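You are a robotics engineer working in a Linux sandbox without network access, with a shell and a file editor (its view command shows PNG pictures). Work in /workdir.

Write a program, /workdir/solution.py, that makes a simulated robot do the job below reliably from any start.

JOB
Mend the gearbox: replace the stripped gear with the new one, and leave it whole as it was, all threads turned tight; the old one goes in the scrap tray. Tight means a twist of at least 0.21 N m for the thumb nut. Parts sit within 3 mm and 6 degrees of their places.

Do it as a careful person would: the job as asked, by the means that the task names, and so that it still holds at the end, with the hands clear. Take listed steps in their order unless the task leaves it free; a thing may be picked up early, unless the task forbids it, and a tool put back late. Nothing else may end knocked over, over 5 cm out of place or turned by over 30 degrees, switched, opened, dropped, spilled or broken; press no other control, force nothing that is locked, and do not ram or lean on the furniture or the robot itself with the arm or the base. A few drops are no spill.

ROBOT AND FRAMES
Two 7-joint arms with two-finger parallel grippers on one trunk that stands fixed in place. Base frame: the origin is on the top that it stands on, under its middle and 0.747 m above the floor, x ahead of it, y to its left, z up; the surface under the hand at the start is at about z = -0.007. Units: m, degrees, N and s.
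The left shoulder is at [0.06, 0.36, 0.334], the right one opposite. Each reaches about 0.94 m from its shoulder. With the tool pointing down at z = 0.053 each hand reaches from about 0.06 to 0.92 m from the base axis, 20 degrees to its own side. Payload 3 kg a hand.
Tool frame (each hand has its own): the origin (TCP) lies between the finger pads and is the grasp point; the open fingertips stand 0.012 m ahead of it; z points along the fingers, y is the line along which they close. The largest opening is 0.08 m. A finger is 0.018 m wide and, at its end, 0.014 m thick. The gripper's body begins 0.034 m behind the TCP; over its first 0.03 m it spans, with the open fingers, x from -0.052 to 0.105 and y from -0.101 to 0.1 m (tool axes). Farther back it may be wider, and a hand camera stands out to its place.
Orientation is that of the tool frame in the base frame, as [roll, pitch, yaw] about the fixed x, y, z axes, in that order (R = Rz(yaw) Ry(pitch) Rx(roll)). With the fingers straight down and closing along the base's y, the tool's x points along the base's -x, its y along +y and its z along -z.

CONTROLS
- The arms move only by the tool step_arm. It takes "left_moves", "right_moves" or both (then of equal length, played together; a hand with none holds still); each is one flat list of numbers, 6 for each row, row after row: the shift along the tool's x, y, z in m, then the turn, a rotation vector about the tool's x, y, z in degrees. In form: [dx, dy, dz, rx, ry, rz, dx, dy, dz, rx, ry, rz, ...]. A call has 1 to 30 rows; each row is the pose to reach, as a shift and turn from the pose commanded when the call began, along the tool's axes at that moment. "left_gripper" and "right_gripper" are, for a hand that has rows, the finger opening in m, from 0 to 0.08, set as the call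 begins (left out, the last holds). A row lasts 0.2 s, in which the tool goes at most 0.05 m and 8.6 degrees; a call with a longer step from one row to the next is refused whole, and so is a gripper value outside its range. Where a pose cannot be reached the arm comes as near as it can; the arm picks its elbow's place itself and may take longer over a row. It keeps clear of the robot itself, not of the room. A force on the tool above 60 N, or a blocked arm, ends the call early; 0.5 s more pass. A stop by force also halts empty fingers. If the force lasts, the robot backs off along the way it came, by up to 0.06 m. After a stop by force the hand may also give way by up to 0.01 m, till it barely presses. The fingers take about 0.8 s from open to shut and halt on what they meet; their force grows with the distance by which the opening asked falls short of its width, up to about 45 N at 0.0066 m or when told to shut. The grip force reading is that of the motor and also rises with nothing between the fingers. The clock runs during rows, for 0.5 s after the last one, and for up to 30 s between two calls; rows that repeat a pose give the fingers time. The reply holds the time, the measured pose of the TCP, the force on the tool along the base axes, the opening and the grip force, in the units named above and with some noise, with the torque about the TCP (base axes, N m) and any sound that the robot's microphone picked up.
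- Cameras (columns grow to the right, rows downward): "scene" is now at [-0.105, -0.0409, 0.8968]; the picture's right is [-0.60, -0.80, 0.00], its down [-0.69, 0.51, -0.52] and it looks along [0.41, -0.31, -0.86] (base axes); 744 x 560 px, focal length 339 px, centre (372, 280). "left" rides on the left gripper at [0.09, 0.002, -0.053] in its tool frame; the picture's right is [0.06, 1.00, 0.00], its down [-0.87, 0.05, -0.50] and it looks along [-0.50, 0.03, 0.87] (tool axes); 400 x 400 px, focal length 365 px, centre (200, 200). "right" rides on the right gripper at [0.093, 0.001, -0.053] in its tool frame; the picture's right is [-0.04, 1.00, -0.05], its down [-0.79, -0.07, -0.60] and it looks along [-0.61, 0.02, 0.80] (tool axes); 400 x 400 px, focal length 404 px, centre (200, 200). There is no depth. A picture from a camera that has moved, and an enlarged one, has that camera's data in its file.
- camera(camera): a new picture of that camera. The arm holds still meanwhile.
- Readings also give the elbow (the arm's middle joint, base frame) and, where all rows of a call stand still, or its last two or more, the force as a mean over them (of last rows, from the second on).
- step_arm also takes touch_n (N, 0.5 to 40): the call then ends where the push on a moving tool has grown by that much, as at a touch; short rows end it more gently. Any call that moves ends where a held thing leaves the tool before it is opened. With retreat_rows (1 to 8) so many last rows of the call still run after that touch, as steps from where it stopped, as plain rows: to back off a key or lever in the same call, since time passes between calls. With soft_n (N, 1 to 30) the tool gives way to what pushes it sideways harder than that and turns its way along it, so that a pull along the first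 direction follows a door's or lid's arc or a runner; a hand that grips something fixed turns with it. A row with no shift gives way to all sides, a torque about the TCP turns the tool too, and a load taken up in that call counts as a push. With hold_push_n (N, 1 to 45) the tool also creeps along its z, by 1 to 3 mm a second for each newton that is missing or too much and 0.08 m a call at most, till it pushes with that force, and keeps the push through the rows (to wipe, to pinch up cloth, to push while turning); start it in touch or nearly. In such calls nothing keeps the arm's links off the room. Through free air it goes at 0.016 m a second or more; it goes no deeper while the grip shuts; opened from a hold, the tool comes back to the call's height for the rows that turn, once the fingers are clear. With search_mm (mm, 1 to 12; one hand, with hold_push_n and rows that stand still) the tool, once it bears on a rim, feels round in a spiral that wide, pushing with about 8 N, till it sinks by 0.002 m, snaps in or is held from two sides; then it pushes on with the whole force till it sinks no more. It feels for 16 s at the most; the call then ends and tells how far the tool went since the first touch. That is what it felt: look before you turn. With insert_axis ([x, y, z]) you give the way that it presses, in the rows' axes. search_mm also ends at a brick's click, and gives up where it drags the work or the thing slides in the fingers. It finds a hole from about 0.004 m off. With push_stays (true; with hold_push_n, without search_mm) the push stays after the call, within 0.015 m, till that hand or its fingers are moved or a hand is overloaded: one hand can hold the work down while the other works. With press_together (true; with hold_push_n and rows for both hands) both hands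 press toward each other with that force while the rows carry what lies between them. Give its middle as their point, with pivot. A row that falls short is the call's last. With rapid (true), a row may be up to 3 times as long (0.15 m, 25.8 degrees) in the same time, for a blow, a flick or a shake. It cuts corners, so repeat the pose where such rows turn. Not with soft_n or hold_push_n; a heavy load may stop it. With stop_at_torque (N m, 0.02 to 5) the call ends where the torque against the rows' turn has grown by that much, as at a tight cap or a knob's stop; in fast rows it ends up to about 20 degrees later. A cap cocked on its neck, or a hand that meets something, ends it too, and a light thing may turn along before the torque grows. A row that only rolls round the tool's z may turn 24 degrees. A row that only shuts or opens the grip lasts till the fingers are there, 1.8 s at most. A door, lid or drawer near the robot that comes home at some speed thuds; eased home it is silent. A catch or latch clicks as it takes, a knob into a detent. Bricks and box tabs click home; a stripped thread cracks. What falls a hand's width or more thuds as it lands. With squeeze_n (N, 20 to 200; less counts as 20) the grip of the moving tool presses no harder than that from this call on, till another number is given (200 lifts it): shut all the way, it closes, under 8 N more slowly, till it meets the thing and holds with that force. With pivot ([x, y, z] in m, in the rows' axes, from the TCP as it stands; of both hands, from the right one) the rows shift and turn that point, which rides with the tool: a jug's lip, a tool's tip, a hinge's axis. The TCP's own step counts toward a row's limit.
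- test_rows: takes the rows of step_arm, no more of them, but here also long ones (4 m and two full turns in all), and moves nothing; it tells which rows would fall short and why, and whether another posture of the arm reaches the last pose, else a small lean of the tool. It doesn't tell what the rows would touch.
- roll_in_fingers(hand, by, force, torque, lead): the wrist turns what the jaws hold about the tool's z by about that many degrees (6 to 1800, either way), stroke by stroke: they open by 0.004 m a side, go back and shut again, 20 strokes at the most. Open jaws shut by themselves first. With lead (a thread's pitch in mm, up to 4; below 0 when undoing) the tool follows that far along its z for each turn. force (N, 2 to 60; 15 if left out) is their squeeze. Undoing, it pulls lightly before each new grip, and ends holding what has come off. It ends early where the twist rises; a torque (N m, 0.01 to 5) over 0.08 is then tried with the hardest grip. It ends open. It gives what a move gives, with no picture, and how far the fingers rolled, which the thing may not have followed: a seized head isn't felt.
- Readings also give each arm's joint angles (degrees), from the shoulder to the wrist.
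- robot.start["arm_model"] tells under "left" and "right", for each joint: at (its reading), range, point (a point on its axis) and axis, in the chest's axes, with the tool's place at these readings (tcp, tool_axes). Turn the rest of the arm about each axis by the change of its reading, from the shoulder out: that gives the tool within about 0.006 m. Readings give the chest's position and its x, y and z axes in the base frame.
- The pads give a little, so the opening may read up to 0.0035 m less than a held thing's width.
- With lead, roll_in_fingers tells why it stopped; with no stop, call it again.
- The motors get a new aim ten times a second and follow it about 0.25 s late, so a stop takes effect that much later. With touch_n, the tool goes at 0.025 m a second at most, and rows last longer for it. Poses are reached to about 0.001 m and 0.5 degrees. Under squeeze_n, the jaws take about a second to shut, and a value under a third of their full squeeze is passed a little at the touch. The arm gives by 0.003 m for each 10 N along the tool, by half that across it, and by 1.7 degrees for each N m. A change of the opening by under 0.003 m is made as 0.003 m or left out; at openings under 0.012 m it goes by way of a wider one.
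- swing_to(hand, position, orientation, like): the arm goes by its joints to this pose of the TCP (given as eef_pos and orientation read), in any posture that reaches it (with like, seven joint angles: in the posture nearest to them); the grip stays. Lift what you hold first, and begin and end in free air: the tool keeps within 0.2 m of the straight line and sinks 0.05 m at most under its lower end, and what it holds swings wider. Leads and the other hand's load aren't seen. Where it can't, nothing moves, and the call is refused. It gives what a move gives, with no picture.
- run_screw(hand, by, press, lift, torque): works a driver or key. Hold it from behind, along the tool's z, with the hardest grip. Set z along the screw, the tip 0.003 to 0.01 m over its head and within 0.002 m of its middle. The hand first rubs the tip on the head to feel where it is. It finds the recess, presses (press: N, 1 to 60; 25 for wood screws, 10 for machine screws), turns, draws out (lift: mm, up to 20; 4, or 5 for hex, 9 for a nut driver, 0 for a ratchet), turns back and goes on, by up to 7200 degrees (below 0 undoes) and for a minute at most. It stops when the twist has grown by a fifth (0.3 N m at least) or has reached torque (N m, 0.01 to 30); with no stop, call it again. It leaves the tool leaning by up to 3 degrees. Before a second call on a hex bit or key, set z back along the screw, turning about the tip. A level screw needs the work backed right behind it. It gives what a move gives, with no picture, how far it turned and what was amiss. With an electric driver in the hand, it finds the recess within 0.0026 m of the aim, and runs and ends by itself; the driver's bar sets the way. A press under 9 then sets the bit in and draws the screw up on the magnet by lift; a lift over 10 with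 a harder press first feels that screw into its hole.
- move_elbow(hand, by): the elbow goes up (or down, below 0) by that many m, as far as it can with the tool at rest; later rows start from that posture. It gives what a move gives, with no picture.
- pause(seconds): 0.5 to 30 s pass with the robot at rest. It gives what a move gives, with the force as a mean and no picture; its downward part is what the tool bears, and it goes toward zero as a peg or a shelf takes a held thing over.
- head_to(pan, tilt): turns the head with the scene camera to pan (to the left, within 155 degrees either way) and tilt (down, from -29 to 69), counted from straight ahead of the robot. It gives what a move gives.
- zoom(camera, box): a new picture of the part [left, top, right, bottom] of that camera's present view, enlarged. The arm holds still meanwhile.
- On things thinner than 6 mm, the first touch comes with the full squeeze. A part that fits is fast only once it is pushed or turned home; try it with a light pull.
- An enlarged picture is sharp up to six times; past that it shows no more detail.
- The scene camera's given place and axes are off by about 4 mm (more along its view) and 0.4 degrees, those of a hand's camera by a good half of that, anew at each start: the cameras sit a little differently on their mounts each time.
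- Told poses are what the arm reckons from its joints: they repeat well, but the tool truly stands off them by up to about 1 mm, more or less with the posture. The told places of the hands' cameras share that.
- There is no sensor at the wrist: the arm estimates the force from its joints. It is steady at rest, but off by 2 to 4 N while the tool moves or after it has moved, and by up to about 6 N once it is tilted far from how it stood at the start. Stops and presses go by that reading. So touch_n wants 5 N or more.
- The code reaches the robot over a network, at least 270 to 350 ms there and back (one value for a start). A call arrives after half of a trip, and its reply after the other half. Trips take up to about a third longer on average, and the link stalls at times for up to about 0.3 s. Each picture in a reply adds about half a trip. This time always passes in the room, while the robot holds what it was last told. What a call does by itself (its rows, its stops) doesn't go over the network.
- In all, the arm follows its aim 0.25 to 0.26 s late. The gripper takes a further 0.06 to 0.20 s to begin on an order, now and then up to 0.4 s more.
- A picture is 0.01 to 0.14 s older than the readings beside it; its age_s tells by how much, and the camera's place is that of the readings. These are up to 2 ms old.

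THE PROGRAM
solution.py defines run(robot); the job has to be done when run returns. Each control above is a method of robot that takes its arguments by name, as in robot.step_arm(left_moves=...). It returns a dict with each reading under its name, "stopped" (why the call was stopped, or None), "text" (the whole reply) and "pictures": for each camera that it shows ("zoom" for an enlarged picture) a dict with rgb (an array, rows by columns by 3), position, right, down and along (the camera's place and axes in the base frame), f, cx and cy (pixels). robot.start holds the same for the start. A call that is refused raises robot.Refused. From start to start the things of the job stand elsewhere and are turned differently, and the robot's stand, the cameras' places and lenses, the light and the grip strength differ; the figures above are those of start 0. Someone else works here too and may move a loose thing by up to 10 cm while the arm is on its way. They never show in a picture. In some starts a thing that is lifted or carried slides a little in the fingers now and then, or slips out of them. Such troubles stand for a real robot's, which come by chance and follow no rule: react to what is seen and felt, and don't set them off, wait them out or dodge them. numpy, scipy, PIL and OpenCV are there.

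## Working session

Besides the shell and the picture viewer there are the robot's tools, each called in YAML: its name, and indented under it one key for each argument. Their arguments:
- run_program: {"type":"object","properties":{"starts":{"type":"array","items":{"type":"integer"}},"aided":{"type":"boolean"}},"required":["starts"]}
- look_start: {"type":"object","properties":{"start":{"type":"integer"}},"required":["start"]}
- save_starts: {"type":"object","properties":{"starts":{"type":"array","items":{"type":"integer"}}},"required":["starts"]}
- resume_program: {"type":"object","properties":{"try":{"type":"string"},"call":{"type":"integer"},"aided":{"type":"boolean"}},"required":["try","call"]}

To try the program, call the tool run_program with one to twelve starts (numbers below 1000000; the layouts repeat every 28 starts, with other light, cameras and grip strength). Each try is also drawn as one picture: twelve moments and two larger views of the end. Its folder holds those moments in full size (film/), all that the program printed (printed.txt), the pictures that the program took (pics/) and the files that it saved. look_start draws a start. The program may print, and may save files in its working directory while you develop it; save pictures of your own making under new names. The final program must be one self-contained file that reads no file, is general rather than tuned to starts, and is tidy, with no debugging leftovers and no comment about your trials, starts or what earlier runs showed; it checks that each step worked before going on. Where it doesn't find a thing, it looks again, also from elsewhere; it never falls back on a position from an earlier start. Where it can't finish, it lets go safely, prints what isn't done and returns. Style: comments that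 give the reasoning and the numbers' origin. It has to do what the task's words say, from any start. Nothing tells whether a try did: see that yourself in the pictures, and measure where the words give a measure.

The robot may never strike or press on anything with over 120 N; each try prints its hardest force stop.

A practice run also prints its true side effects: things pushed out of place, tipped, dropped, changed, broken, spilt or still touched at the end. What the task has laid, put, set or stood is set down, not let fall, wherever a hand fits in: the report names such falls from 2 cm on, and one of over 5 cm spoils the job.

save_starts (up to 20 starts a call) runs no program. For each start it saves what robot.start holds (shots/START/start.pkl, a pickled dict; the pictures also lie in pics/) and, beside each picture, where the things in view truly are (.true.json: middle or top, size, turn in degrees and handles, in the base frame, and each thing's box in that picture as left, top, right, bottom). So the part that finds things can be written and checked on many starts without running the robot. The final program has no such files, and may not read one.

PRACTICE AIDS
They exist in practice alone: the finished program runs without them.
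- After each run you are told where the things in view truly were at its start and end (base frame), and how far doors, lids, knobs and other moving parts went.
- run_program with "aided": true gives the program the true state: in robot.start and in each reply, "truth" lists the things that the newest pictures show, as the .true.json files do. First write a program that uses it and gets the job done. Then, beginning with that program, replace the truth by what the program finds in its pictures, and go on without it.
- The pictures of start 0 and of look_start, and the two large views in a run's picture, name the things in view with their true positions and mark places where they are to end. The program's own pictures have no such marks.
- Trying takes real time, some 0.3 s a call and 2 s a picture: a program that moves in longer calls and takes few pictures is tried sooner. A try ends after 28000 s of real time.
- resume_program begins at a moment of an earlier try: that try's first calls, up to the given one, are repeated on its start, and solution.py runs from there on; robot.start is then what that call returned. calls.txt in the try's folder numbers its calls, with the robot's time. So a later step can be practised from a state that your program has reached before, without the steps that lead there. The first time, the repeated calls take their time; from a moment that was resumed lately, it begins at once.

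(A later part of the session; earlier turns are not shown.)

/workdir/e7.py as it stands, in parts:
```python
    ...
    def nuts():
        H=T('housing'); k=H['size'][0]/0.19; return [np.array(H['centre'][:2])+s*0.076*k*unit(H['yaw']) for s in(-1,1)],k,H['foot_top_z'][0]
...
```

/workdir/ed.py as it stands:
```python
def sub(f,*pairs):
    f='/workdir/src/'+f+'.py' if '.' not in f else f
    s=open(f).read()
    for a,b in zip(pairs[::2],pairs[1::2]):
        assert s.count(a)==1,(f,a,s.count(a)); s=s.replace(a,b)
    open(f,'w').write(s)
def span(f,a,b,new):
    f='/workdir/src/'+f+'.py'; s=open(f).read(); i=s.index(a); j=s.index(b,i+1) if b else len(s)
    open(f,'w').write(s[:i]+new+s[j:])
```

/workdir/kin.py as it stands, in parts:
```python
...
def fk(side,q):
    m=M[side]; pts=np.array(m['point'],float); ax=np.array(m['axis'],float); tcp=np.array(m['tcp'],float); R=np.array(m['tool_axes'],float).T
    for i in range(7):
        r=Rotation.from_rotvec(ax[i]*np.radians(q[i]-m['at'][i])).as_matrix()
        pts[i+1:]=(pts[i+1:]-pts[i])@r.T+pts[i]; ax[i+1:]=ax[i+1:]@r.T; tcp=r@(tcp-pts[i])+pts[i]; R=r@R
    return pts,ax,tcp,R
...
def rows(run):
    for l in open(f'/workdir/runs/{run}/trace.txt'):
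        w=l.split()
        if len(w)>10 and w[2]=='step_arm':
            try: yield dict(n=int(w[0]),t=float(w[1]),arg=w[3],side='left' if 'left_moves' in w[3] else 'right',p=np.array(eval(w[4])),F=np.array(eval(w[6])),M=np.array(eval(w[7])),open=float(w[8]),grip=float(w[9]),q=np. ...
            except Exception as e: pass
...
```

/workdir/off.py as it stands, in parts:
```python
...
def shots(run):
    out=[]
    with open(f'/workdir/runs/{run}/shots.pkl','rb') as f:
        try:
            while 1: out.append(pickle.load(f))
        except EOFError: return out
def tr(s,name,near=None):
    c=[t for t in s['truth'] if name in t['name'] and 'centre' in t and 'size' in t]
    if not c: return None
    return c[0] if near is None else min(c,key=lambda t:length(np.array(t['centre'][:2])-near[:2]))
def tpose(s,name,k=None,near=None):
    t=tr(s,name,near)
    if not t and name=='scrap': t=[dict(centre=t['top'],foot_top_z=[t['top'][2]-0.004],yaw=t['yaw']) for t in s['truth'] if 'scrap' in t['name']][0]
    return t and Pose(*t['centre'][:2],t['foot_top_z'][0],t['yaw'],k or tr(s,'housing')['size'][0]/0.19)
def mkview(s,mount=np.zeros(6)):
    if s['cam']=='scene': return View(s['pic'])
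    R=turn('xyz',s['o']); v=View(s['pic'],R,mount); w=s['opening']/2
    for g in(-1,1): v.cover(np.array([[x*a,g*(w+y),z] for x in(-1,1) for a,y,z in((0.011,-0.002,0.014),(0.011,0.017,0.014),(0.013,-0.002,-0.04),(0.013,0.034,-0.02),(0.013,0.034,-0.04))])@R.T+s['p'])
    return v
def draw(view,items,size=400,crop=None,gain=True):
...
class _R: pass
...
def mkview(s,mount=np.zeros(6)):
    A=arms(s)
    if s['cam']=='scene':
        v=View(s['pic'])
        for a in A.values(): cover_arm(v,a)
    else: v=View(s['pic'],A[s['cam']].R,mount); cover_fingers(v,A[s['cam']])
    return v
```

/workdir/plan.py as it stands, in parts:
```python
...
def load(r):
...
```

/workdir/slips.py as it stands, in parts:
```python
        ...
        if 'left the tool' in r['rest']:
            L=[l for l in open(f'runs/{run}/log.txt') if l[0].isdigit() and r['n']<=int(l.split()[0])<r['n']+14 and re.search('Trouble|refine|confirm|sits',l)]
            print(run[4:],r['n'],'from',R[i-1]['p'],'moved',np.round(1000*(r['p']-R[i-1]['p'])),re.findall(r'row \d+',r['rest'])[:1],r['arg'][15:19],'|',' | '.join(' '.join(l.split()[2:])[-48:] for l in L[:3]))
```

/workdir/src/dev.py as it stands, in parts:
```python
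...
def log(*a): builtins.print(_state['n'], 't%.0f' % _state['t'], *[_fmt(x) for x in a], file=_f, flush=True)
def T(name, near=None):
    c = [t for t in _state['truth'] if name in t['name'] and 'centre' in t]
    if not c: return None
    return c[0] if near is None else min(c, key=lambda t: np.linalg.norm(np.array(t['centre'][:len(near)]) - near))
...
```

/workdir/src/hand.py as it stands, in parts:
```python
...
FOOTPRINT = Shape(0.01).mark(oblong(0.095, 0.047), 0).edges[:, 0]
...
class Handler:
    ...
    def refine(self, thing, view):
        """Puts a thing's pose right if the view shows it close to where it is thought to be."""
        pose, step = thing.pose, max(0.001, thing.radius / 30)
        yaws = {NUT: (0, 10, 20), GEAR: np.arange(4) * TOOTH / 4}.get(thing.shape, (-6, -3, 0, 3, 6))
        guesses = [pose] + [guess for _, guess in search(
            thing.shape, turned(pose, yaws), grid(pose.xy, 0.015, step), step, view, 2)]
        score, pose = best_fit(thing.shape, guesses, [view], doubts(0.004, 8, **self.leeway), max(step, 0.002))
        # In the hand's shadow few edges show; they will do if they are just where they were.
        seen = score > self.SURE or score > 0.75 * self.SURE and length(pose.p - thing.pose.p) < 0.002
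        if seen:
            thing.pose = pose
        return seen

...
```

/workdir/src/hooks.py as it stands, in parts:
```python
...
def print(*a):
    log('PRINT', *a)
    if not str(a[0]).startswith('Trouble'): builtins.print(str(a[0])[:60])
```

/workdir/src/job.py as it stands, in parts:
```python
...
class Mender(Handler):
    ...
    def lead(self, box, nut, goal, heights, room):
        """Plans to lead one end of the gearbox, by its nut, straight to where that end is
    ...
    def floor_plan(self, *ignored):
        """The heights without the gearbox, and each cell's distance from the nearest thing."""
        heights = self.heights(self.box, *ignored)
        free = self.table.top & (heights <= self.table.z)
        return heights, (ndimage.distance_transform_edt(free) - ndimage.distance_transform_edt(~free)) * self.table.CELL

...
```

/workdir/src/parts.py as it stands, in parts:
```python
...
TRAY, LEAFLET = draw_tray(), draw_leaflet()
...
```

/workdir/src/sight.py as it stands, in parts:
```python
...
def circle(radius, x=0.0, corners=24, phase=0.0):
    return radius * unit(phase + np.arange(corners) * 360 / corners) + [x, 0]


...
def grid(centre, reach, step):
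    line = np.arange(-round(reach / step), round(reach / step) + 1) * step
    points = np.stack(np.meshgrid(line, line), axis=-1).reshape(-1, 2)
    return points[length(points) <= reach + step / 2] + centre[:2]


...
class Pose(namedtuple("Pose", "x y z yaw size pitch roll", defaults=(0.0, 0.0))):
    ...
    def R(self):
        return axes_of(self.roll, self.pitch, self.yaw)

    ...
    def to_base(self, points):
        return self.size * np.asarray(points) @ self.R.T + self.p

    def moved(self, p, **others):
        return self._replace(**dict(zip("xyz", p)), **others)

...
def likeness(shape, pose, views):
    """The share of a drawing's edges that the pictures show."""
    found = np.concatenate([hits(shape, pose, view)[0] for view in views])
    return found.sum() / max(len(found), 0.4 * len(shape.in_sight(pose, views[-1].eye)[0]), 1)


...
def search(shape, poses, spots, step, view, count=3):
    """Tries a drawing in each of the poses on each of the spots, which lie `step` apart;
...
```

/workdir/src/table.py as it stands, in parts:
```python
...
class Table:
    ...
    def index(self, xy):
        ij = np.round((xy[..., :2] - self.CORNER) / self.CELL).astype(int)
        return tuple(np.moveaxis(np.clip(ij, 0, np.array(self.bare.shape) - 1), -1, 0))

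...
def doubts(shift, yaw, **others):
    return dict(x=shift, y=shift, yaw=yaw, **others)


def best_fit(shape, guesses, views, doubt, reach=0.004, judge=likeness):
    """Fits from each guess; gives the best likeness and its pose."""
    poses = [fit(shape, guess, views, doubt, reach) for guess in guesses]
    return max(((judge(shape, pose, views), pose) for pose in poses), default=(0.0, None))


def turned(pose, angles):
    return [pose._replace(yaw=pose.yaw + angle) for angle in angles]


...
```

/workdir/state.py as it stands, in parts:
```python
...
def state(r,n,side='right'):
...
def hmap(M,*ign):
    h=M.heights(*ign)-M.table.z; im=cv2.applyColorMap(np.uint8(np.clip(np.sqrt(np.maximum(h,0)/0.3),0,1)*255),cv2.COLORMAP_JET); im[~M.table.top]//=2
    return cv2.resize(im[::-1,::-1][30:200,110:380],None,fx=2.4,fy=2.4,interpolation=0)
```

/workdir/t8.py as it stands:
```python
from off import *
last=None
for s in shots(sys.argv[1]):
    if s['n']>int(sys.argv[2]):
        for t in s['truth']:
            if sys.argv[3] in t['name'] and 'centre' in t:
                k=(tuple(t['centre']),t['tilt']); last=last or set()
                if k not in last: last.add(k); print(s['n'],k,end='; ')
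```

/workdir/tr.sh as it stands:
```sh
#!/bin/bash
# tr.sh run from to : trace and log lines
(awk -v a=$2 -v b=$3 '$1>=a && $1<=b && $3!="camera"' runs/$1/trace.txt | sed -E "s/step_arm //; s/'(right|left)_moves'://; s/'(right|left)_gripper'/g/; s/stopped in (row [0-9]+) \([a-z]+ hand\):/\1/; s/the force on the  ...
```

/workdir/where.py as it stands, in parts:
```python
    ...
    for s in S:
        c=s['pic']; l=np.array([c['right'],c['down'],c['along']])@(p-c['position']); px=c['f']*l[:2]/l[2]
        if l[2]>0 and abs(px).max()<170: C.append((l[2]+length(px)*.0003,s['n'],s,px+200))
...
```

```bash
cd /workdir && cat state.py kin.py pr.py | cut -c1-260; python3 -c "
import pickle;s=pickle.load(open('shots/24/start.pkl','rb'));print(s['arm_model']['right']['range'],s['arm_model']['left']['range'])"; ./tr.sh 031_start63 1044 1075 200 | grep -E "^[0-9]+ t[0-9]" | cut -c1-130 | head -20
```

```text
from off import *
from off import _R,_START
def state(r,n,side='right'):
    S=[s for s in shots(r) if s['n']<=n]; rb=_R(); rb.start=_START; M=Mender(rb); T=M.table
    M.arm=[a for a in M.arms if a.side==side][0]
    V=[mkview(s) for s in S if s['n']<22 or 'measure_box' in str(s['tag'])]; T.find_top(V[0]); T.find_leaflets(V[0])
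    for v in V: T.cover_leaflets(v); T.note(v)
    for th,nm in((M.box,'housing'),(M.new_gear,'new gear'),(M.tray,'scrap')):
        th.pose=tpose(S[6],nm,1.0 if nm=='scrap' else None); T.bare|=T.patch(th.hull(),0.025); th.pose=tpose(S[-1],nm,1.0 if nm=='scrap' else None)
    T.z=M.box.pose.z; M.arm.readings.update(S[-1]['readings']); M.arm.resync(1.0)
    return M,S
def hmap(M,*ign):
    h=M.heights(*ign)-M.table.z; im=cv2.applyColorMap(np.uint8(np.clip(np.sqrt(np.maximum(h,0)/0.3),0,1)*255),cv2.COLORMAP_JET); im[~M.table.top]//=2
    return cv2.resize(im[::-1,::-1][30:200,110:380],None,fx=2.4,fy=2.4,interpolation=0)
from off import *
from off import _START
import re,ast
M=_START['arm_model']
def fk(side,q):
    m=M[side]; pts=np.array(m['point'],float); ax=np.array(m['axis'],float); tcp=np.array(m['tcp'],float); R=np.array(m['tool_axes'],float).T
    for i in range(7):
        r=Rotation.from_rotvec(ax[i]*np.radians(q[i]-m['at'][i])).as_matrix()
        pts[i+1:]=(pts[i+1:]-pts[i])@r.T+pts[i]; ax[i+1:]=ax[i+1:]@r.T; tcp=r@(tcp-pts[i])+pts[i]; R=r@R
    return pts,ax,tcp,R
def jac(side,q):
    pts,ax,tcp,R=fk(side,q); return np.r_[np.cross(ax,tcp-pts).T,ax.T]
def gain(side,q):
    # joint radians per metre of pure translation, worst direction
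    return np.linalg.svd(np.linalg.pinv(jac(side,q))[:,:3])[1][0]
def rows(run):
    for l in open(f'/workdir/runs/{run}/trace.txt'):
        w=l.split()
        if len(w)>10 and w[2]=='step_arm':
            try: yield dict(n=int(w[0]),t=float(w[1]),arg=w[3],side='left' if 'left_moves' in w[3] else 'right',p=np.array(eval(w[4])),F=np.array(eval(w[6])),M=np.array(eval(w[7])),open=float(w[8]),grip=float(w[9]),q=np.array(eval(w[10])),rest=' '.join(w[11:])
            except Exception as e: pass
if __name__=='__main__':
    print(M['right']['range'])
    runs=[r.split('/')[-1] for r in sorted(glob.glob('/workdir/runs/01[3-9]_*'))]
    G=[]
    for run in runs:
        try: R=list(rows(run))
        except FileNotFoundError: continue
        for r in R:
            if 'passed its limit' in r['rest'] or length(r['F'])>24:
                print(run,r['n'],r['arg'][14:90],r['F'],r['q'],'gain %.1f'%gain(r['side'],r['q']),re.findall(r'limit at \d+',r['rest']))
            if r['grip']>10 and r['p'][2]<0.11: G.append((gain(r['side'],r['q']),abs(r['q'][2])))
    G=np.array(G); print(np.percentile(G,[5,25,50,75,90,97,99,100],axis=0).T)
import re,glob,numpy as np,sys
def parse(f):
    out=[]
    for l in open(f):
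        w=l.split(' ')
        if w[2]!='step_arm': out.append(None); continue
        try:
            k=eval(w[3]); side='left' if 'left_moves' in k else 'right'
            out.append(dict(n=int(w[0]),k=k,side=side,mv=k[side+'_moves'][1],p=np.array(eval(w[4])),o=np.array(eval(w[5])),F=np.array(eval(w[6])),M=np.array(eval(w[7])),w=float(w[8]),g=float(w[9]),q=eval(w[10]),stop='stopped' in l))
        except Exception as e: out.append(None)
    return out
if __name__=='__main__':
  for d in sorted(glob.glob('runs/%s*'%sys.argv[1])):
    T=parse(d+'/trace.txt'); G={}
    for i,c in enumerate(T[:-2]):
        if c and 'stop_at_torque' in c['k'] and not c['stop'] and np.linalg.norm(c['mv'][:3])>.003 and T[i+2] and T[i+2]['w']>.033:
            e=T[i+2]; sh=np.array([.06,.36 if c['side']=='left' else -.36]); u=c['p'][:2]-sh; r=np.linalg.norm(u); u/=r; v=np.array([-u[1],u[0]])
            dp=1000*(c['p']-e['p']); F=c['F']-e['F']; dep=1000*np.linalg.norm(c['mv'][:3])
            if abs(dp[2])<1.3 and F[2]>5: G.setdefault((round(r/2,2)*2,round(c['o'][1]/10)*10),[]).append([dep,dp[:2]@u,dp[:2]@v,F[:2]@u,F[:2]@v,F[2],c['g'],c['q'][2]])
    for k,a in G.items():
        if len(a)>2: a=np.array(a); m=a.mean(0); print(d[9:],k,len(a),np.round(m,1),'ratio %.2f %.2f  N/mm %.1f'%((m[1]-.17*m[3])/m[0],(m[2]-.17*m[4])/m[0],m[5]/m[0]))
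[[-164.0, 164.0], [-99.0, 99.0], [-164.0, 164.0], [6.0, 174.0], [-164.0, 164.0], [-33.0, 179.0], [-209.0, 119.0]] [[-164.0, 164.0], [-99.0, 99.0], [-164.0, 164.0], [6.0, 174.0], [-164.0, 164.0], [-33.0, 179.0], [-209.0, 119.0]]
1044 t2307 refine True 0.62 gearbox err[-0.2 0.2 0.3] yaw0.5 lean0/0
1044 t2307 walk 0.1992
1044 t2307 PRINT Trouble in leaving the gearbox in its place, with its nuts tight: the gearbox can't be led back
1048 t2312 refine True 0.61 gearbox err[-0.2 0.2 0.3] yaw0.5 lean0/0
1052 t2320 refine True 0.57 tray err[-13.1 7.4 0.3] yaw0.0 lean0/0
1054 t2322 refine True 0.65 stripped gear err[0.4 -0.7 0.0] yaw0.4 lean0/0
1058 t2330 refine True 0.63 gearbox err[-0.2 0.0 0.3] yaw0.5 lean0/0
1068 t2355 refine True 0.76 gearbox err[0.7 -0.1 0.3] yaw-0.4 lean0/0
```

```bash
cd /workdir && cat > t9.py <<'E'
from kin import *
out=[]
for d in sorted(glob.glob('runs/0[23][0-9]_*')):
    run=d[5:]
    if run<'024': continue
    try: R=list(rows(run))
    except: continue
    if len(R)<100: continue
    Q=np.array([r['q'] for r in R]); el=min(fk(r['side'],r['q'])[0][3][2]+.334 for r in R[::2])
    if abs(Q[:,4]).max()>110 or el<.4: out.append('%s q5 %d(%d) q3 %d el %.2f'%(run.replace('start',''),abs(Q[:,4]).max(),(abs(Q[:,4])>110).sum(),abs(Q[:,2]).max(),el))
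    else: out.append('.')
print('; '.join(out))
E
python3 t9.py; grep -h "refine.* tray" runs/031_start63/log.txt | cut -c1-70 | tail -12 | awk '{print $1,$5,$7,$8,$9}' | tr '\n' ';'; cat > t10.py <<'E'
from state import *
M,S=state('031_start63',964)
for p in M.parts: p.fitted=True
M.old_gear.fitted=False; M.old_gear.pose=tpose(S[-1],'stripped gear')
home=tpose(S[6],'housing'); print(home,M.box.pose,M.tray.pose)
h,room=M.floor_plan()
im=hmap(M)
print([room[M.table.index(p.to_base(FOOTPRINT))].min() for p in (home,M.box.pose)])
for i,nut in enumerate(M.nuts):
    pl=M.lead(M.box.pose,nut,home,h,room); print(i,pl and (pl[0],pl[1][0][1:]))
    if pl: p2=M.lead(pl[0],M.nuts[1-i],home,h,room); print('  ',p2 and (p2[0],p2[1][0][1:]))
cv2.imwrite('v/a.png',im)
E
python3 t10.py | sed -E 's/np.float64//g; s/(\.[0-9]{3})[0-9]+/\1/g'
```

```text
.; .; .; .; .; .; .; .; 025_83 q5 136(2) q3 40 el 0.40; .; .; .; 028_34 q5 58(0) q3 56 el 0.29; .; .; .; .; .; .; .; 028_90 q5 164(13) q3 111 el 0.36; .; .; 028_93 q5 154(1) q3 45 el 0.60; .; .; .; .; .; .; .; .; .; 030_90 q5 100(0) q3 60 el 0.38; .; .; .; .; 031_61 q5 106(0) q3 131 el 0.36; .; .; .; .; .; .; .; .; .; 031_73 q5 164(10) q3 103 el 0.33
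226 0.5 err[-7.5 7.9 0.3];320 0.5 err[-7.4 8.0 0.3];388 0.52 err[-7.6 7.9 0.3];466 0.56 err[-7.5 7.9 0.3];473 0.51 err[-7.3 7.9 0.3];508 0.51 err[-8.7 7.7 0.3];597 0.51 err[-8.7 7.8 0.3];970 0.5 err[-8.7 8.0 0.3];982 0.51 err[-8.6 7.7 0.3];1024 0.51 err[-8.6 7.8 0.3];1038 0.54 err[-13.1 7.4 0.3];1052 0.57 err[-13.1 7.4 0.3];Pose(x=0.265, y=-0.357, z=-0.003, yaw=-155.0, size=0.994, pitch=0.0, roll=0.0) Pose(x=0.402, y=-0.315, z=-0.003, yaw=-95.0, size=0.994, pitch=0.0, roll=0.0) Pose(x=0.363, y=-0.631, z=-0.003, yaw=-85.0, size=1.0, pitch=0.0, roll=0.0)
[(0.005), (0.03)]
0 (Pose(x=(0.375), y=(-0.408), z=-0.003, yaw=(-74.525), size=0.994, pitch=0.0, roll=0.0), ((167.912), 10))
   None
1 (Pose(x=(0.259), y=(-0.347), z=-0.003, yaw=(-148.287), size=0.994, pitch=0.0, roll=0.0), ((216.034), 50))
   (Pose(x=(0.265), y=(-0.357), z=-0.003, yaw=(-154.993), size=0.994, pitch=0.0, roll=0.0), ((195.092), 15))
```

```bash
cd /workdir && python3 t8.py 031_start73 179 "thumb nut" | cut -c1-400; echo; python3 t8.py 031_start68 149 "thumb nut" | cut -c1-300; echo; for d in runs/03*; do grep -h "refine True.* tray" $d/log.txt | head -1 | awk '{printf "%s %s %s; ",$5,$7,$8}'; done; python3 - <<'E'
from off import *
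for r in ('031_start63','030_start90','031_start60'):
    print([ (t.get('size')) for s in shots(r)[:30] for t in s['truth'] if 'scrap' in t['name'] and 'centre' in t][:1])
E
```

```text
186 ((0.229, 0.048, 0.009), 90); 186 ((0.326, -0.159, 0.084), 0); 343 ((0.228, 0.049, 0.041), 90); 351 ((0.202, 0.071, 0.004), 0); 364 ((0.326, -0.158, 0.084), 0); 401 ((0.326, -0.158, 0.093), 0); 403 ((0.326, -0.158, 0.101), 0); 410 ((0.355, 0.011, 0.004), 0); 

156 ((0.37, -0.026, 0.099), 0); 156 ((0.343, -0.188, 0.09), 0); 229 ((0.529, -0.179, 0.005), 174); 229 ((0.348, -0.188, 0.09), 0); 301 ((0.348, -0.187, 0.09), 0); 311 ((0.348, -0.189, 0.09), 0); 407 ((0.347, -0.188, 0.09), 0); 453 ((0.349, -0.187, 0.09), 0); 463 ((0.349, -0.188, 0.09), 0); 519 ((0.2

0.54 err[0.3 -1.6; 0.62 err[-0.8 1.4; 0.53 err[-0.7 0.3; 0.49 err[1.0 -1.0; 0.67 err[-2.1 0.4; 0.42 err[-0.1 -0.5; 0.6 err[0.7 -1.2; 0.57 err[1.6 0.2; 0.51 err[-4.6 -1.7; 0.4 err[3.9 7.1; 0.56 err[-0.2 0.0; 0.8 err[0.6 1.8; 0.6 err[-4.7 3.2; 0.49 err[-6.9 9.1; 0.43 err[5.4 14.1; 0.45 err[6.8 9.3; 0.71 err[2.4 -1.4; 0.73 err[-0.1 -0.5; 0.55 err[-0.7 -0.8; 0.68 err[-0.2 -0.9; 0.5 err[-4.9 -2.7; 0.61 err[2.3 -1.5; 0.57 err[-1.0 3.8; 0.53 err[-3.6 1.7; [[0.116, 0.116, 0.029]]
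[[0.112, 0.112, 0.027]]
[[0.116, 0.116, 0.026]]
```

```bash
cd /workdir && cat > e.py <<'E'
from ed import *
sub('hand','''        guesses = [pose] + [guess for _, guess in search(
            thing.shape, turned(pose, yaws), grid(pose.xy, 0.015, step), step, view, 2)]
        score, pose = best_fit(thing.shape, guesses, [view], doubts(0.004, 8, **self.leeway), max(step, 0.002))
''','''        # The parts share the gearbox's size, which is measured; the tray has its own.
        sizes, leeway = ((0.94, 1.0, 1.06), dict(size=0.03)) if thing is self.tray else ((pose.size,), self.leeway)
        guesses = [pose] + [guess for size in sizes for _, guess in search(
            thing.shape, turned(pose._replace(size=size), yaws), grid(pose.xy, 0.018, step), step, view, 2)]
        score, pose = best_fit(thing.shape, guesses, [view], doubts(0.004, 8, **leeway), max(step, 0.002))
''')
E
python3 e.py; cat > t11.py <<'E'
from state import *
from off import _R,_START
import re
from multiprocessing import Pool
def one(d):
    L=[l for l in open(d+'/log.txt') if 'refine' in l and ' tray ' in l]; m=[l for l in open(d+'/log.txt') if ' measure_box ' in l]
    if not L: return
    mount=np.array(eval(m[0].split()[-2])); n=int(L[0].split()[0]); s=[s for s in shots(d[5:]) if s['n']==n][-1]
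    rb=_R(); rb.start=_START; M=Mender(rb); M.leeway={}; t=tpose(s,'scrap',1.0); e=np.array(re.search(r'err\[(.*?)\]',L[0])[1].split(),float)/1000
    M.tray.pose=t.moved(t.p+e); v=mkview(s,mount); M.refine(M.tray,v); p=M.tray.pose; T=tr(s,'scrap')
    return '%s %.2f %s %.2f/%s'%(d[-2:],likeness(TRAY,p,[v]),np.round(1000*(p.xy-t.xy)),p.size,T and T['size'][::2]), draw(v,[(TRAY,p)],300)
with Pool(2) as P: R=[r for r in P.map(one,sorted(glob.glob('runs/03*'))) if r]
print('; '.join(r[0] for r in R)); ims=[r[1] for r in R[9:17]]
cv2.imwrite('v/a.png',np.vstack([np.hstack(ims[i:i+4]) for i in (0,4)]))
E
python3 t11.py
```

```text
34 0.78 [0. 0.] 0.97/[0.112, 0.027]; 71 0.63 [1. 3.] 0.98/[0.103, 0.027]; 82 0.66 [-0. -0.] 1.01/[0.113, 0.027]; 83 0.76 [-2.  0.] 0.99/[0.108, 0.029]; 84 0.74 [ 3. -2.] 1.00/[0.112, 0.029]; 85 0.74 [ 2. -0.] 0.92/[0.102, 0.027]; 87 0.60 [ 1. -1.] 0.99/[0.11, 0.028]; 89 0.64 [ 0. -4.] 0.96/[0.114, 0.028]; 90 0.78 [1. 1.] 1.00/[0.112, 0.027]; 91 0.76 [ 0. -0.] 1.01/[0.116, 0.029]; 92 0.71 [-2.  2.] 0.96/[0.106, 0.027]; 93 0.91 [ 1. -0.] 0.93/[0.106, 0.028]; 60 0.83 [1. 1.] 1.01/[0.116, 0.026]; 61 0.67 [ 1. -5.] 0.96/[0.114, 0.028]; 62 0.79 [-1.  1.] 0.97/[0.112, 0.027]; 63 0.86 [ 0. -0.] 1.01/[0.116, 0.029]; 64 0.72 [ 2. -1.] 0.93/[0.106, 0.027]; 65 0.72 [-0. -2.] 0.94/[0.106, 0.028]; 67 0.72 [-1.  4.] 1.00/[0.11, 0.028]; 68 0.77 [ 2. -2.] 0.92/[0.102, 0.029]; 69 0.84 [ 1. -1.] 1.00/[0.112, 0.03]; 70 0.84 [2. 0.] 0.94/[0.105, 0.028]; 72 0.64 [ 1. -2.] 0.95/[0.109, 0.028]; 73 0.92 [ 0. -0.] 0.95/[0.108, 0.029]
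```

View /workdir/v/a.png

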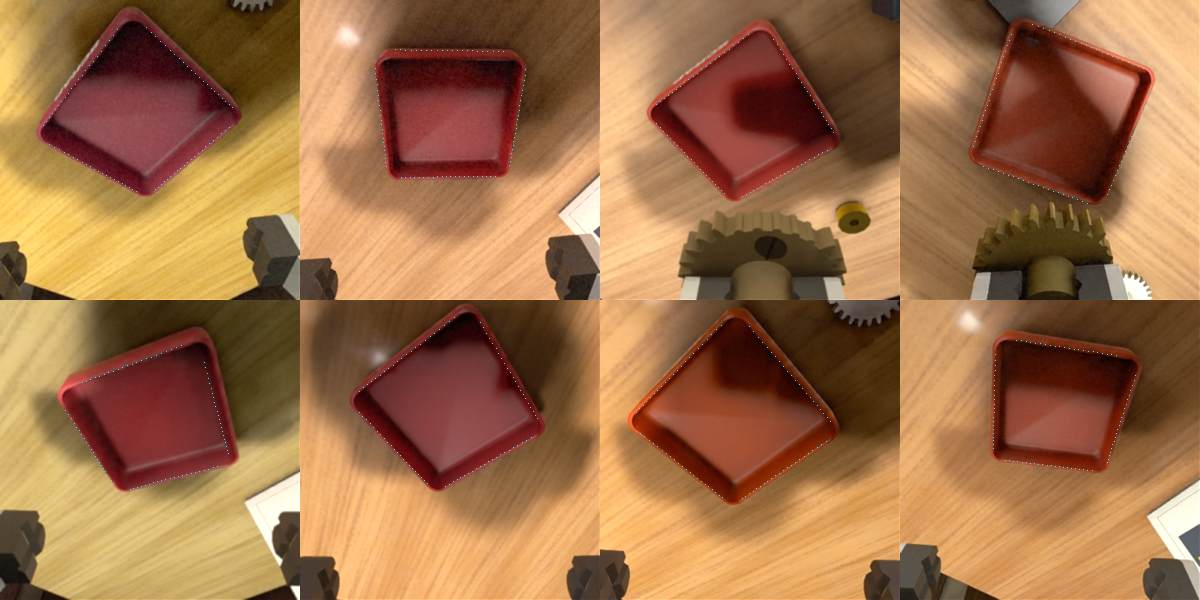

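```bash
cd /workdir && cat > t12.py <<'E'
from off import *
ims=[]
for run,a,b,p in (('031_start73',180,335,(.229,.048,.009)),('031_start68',150,252,(.529,-.179,.005))):
    p=np.array(p); L={int(l.split()[0]):l for l in open(f'runs/{run}/log.txt') if ' seek ' in l}
    for s in shots(run):
        if a<s['n']<b and s['cam']!='scene' and s['tag']=='find thumb nut':
            c=s['pic']; l=np.array([c['right'],c['down'],c['along']])@(p-c['position']); px=c['f']*l[:2]/l[2]
            if l[2]>0 and abs(px).max()<195:
                im=draw(mkview(s),[],240); cv2.circle(im,tuple(int((x+200)*.6) for x in px),20,(0,255,0),1); cv2.putText(im,run[-2:]+' %d'%s['n'],(5,15),0,.5,(0,255,0)); ims.append(im); print(L.get(s['n'],'')[:120].strip())
ims=ims[:15]; ims+=[ims[0]*0]*(-len(ims)%5)
cv2.imwrite('v/a.png',np.vstack([np.hstack(ims[i:i+5]) for i in range(0,len(ims),5)]))
E
python3 t12.py
```

```text
196 t432 seek 0.2663 thumb nut err[-2.2 -109.3 34.6] yaw-13.2 lean90/90 [[0.26,0],[0.26,38],[0.23,180]]
198 t447 seek 0.2093 thumb nut err[30.5 -69.0 31.3] yaw-1.2 lean38/90 [[0.19,180],[0.19,38],[0.19,0]]
200 t462 seek 0.1699 thumb nut err[-16.7 153.4 -1.6] yaw-7.0 lean38/90 [[0.17,38],[0.14,180],[0.11,0]]
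202 t478 seek 0.3245 thumb nut err[-24.5 -121.0 34.6] yaw-14.4 lean90/90 [[0.32,38],[0.28,90],[0.23,180]]
246 t646 seek 0.2961 thumb nut err[-2.0 -109.4 34.6] yaw-13.4 lean90/90 [[0.29,38],[0.27,0],[0.21,180]]
256 t688 seek 0.2165 thumb nut err[2.3 -1.0 -5.6] yaw-13.3 lean180/90 [[0.22,180],[0.2,38],[0.19,38]]
258 t702 seek 0.1683 thumb nut err[-19.8 151.9 -5.6] yaw-13.1 lean180/90 [[0.14,38],[0.14,0],[0.14,0]]
260 t717 seek 0.3089 thumb nut err[-24.5 -121.1 34.6] yaw-14.4 lean90/90 [[0.25,90],[0.24,90],[0.19,38]]
324 t906 seek 0.2667 thumb nut err[-22.7 -112.6 38.3] yaw1.9 lean0/90 [[0.23,38],[0.19,0],[0.19,180]]
326 t921 seek 0.2467 thumb nut err[-3.3 3.0 5.3] yaw2.2 lean0/90 [[0.23,180],[0.22,180],[0.21,38]]
328 t935 seek 0.3058 thumb nut err[0.1 0.4 1.8] yaw3.4 lean90/90 [[0.18,0],[0.17,38],[0.16,0]]
190 t484 seek 0.1784 thumb nut err[93.8 -79.0 -92.3] yaw11.3 lean38/0 [[0.18,38],[0.16,0],[0.15,38]]
192 t502 seek 0.1672 thumb nut err[201.9 -6.7 -92.3] yaw5.7 lean38/0 [[0.16,180],[0.14,38],[0.12,180]]
202 t560 seek 0.3396 thumb nut err[41.8 0.1 -79.7] yaw-0.3 lean90/0 [[0.29,90],[0.15,38],[0.15,38]]
249 t723 seek 0.4283 thumb nut err[-1.0 -0.1 0.1] yaw-5.1 lean0/174 [[0.41,180],[0.38,38],[0.36,38]]
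```

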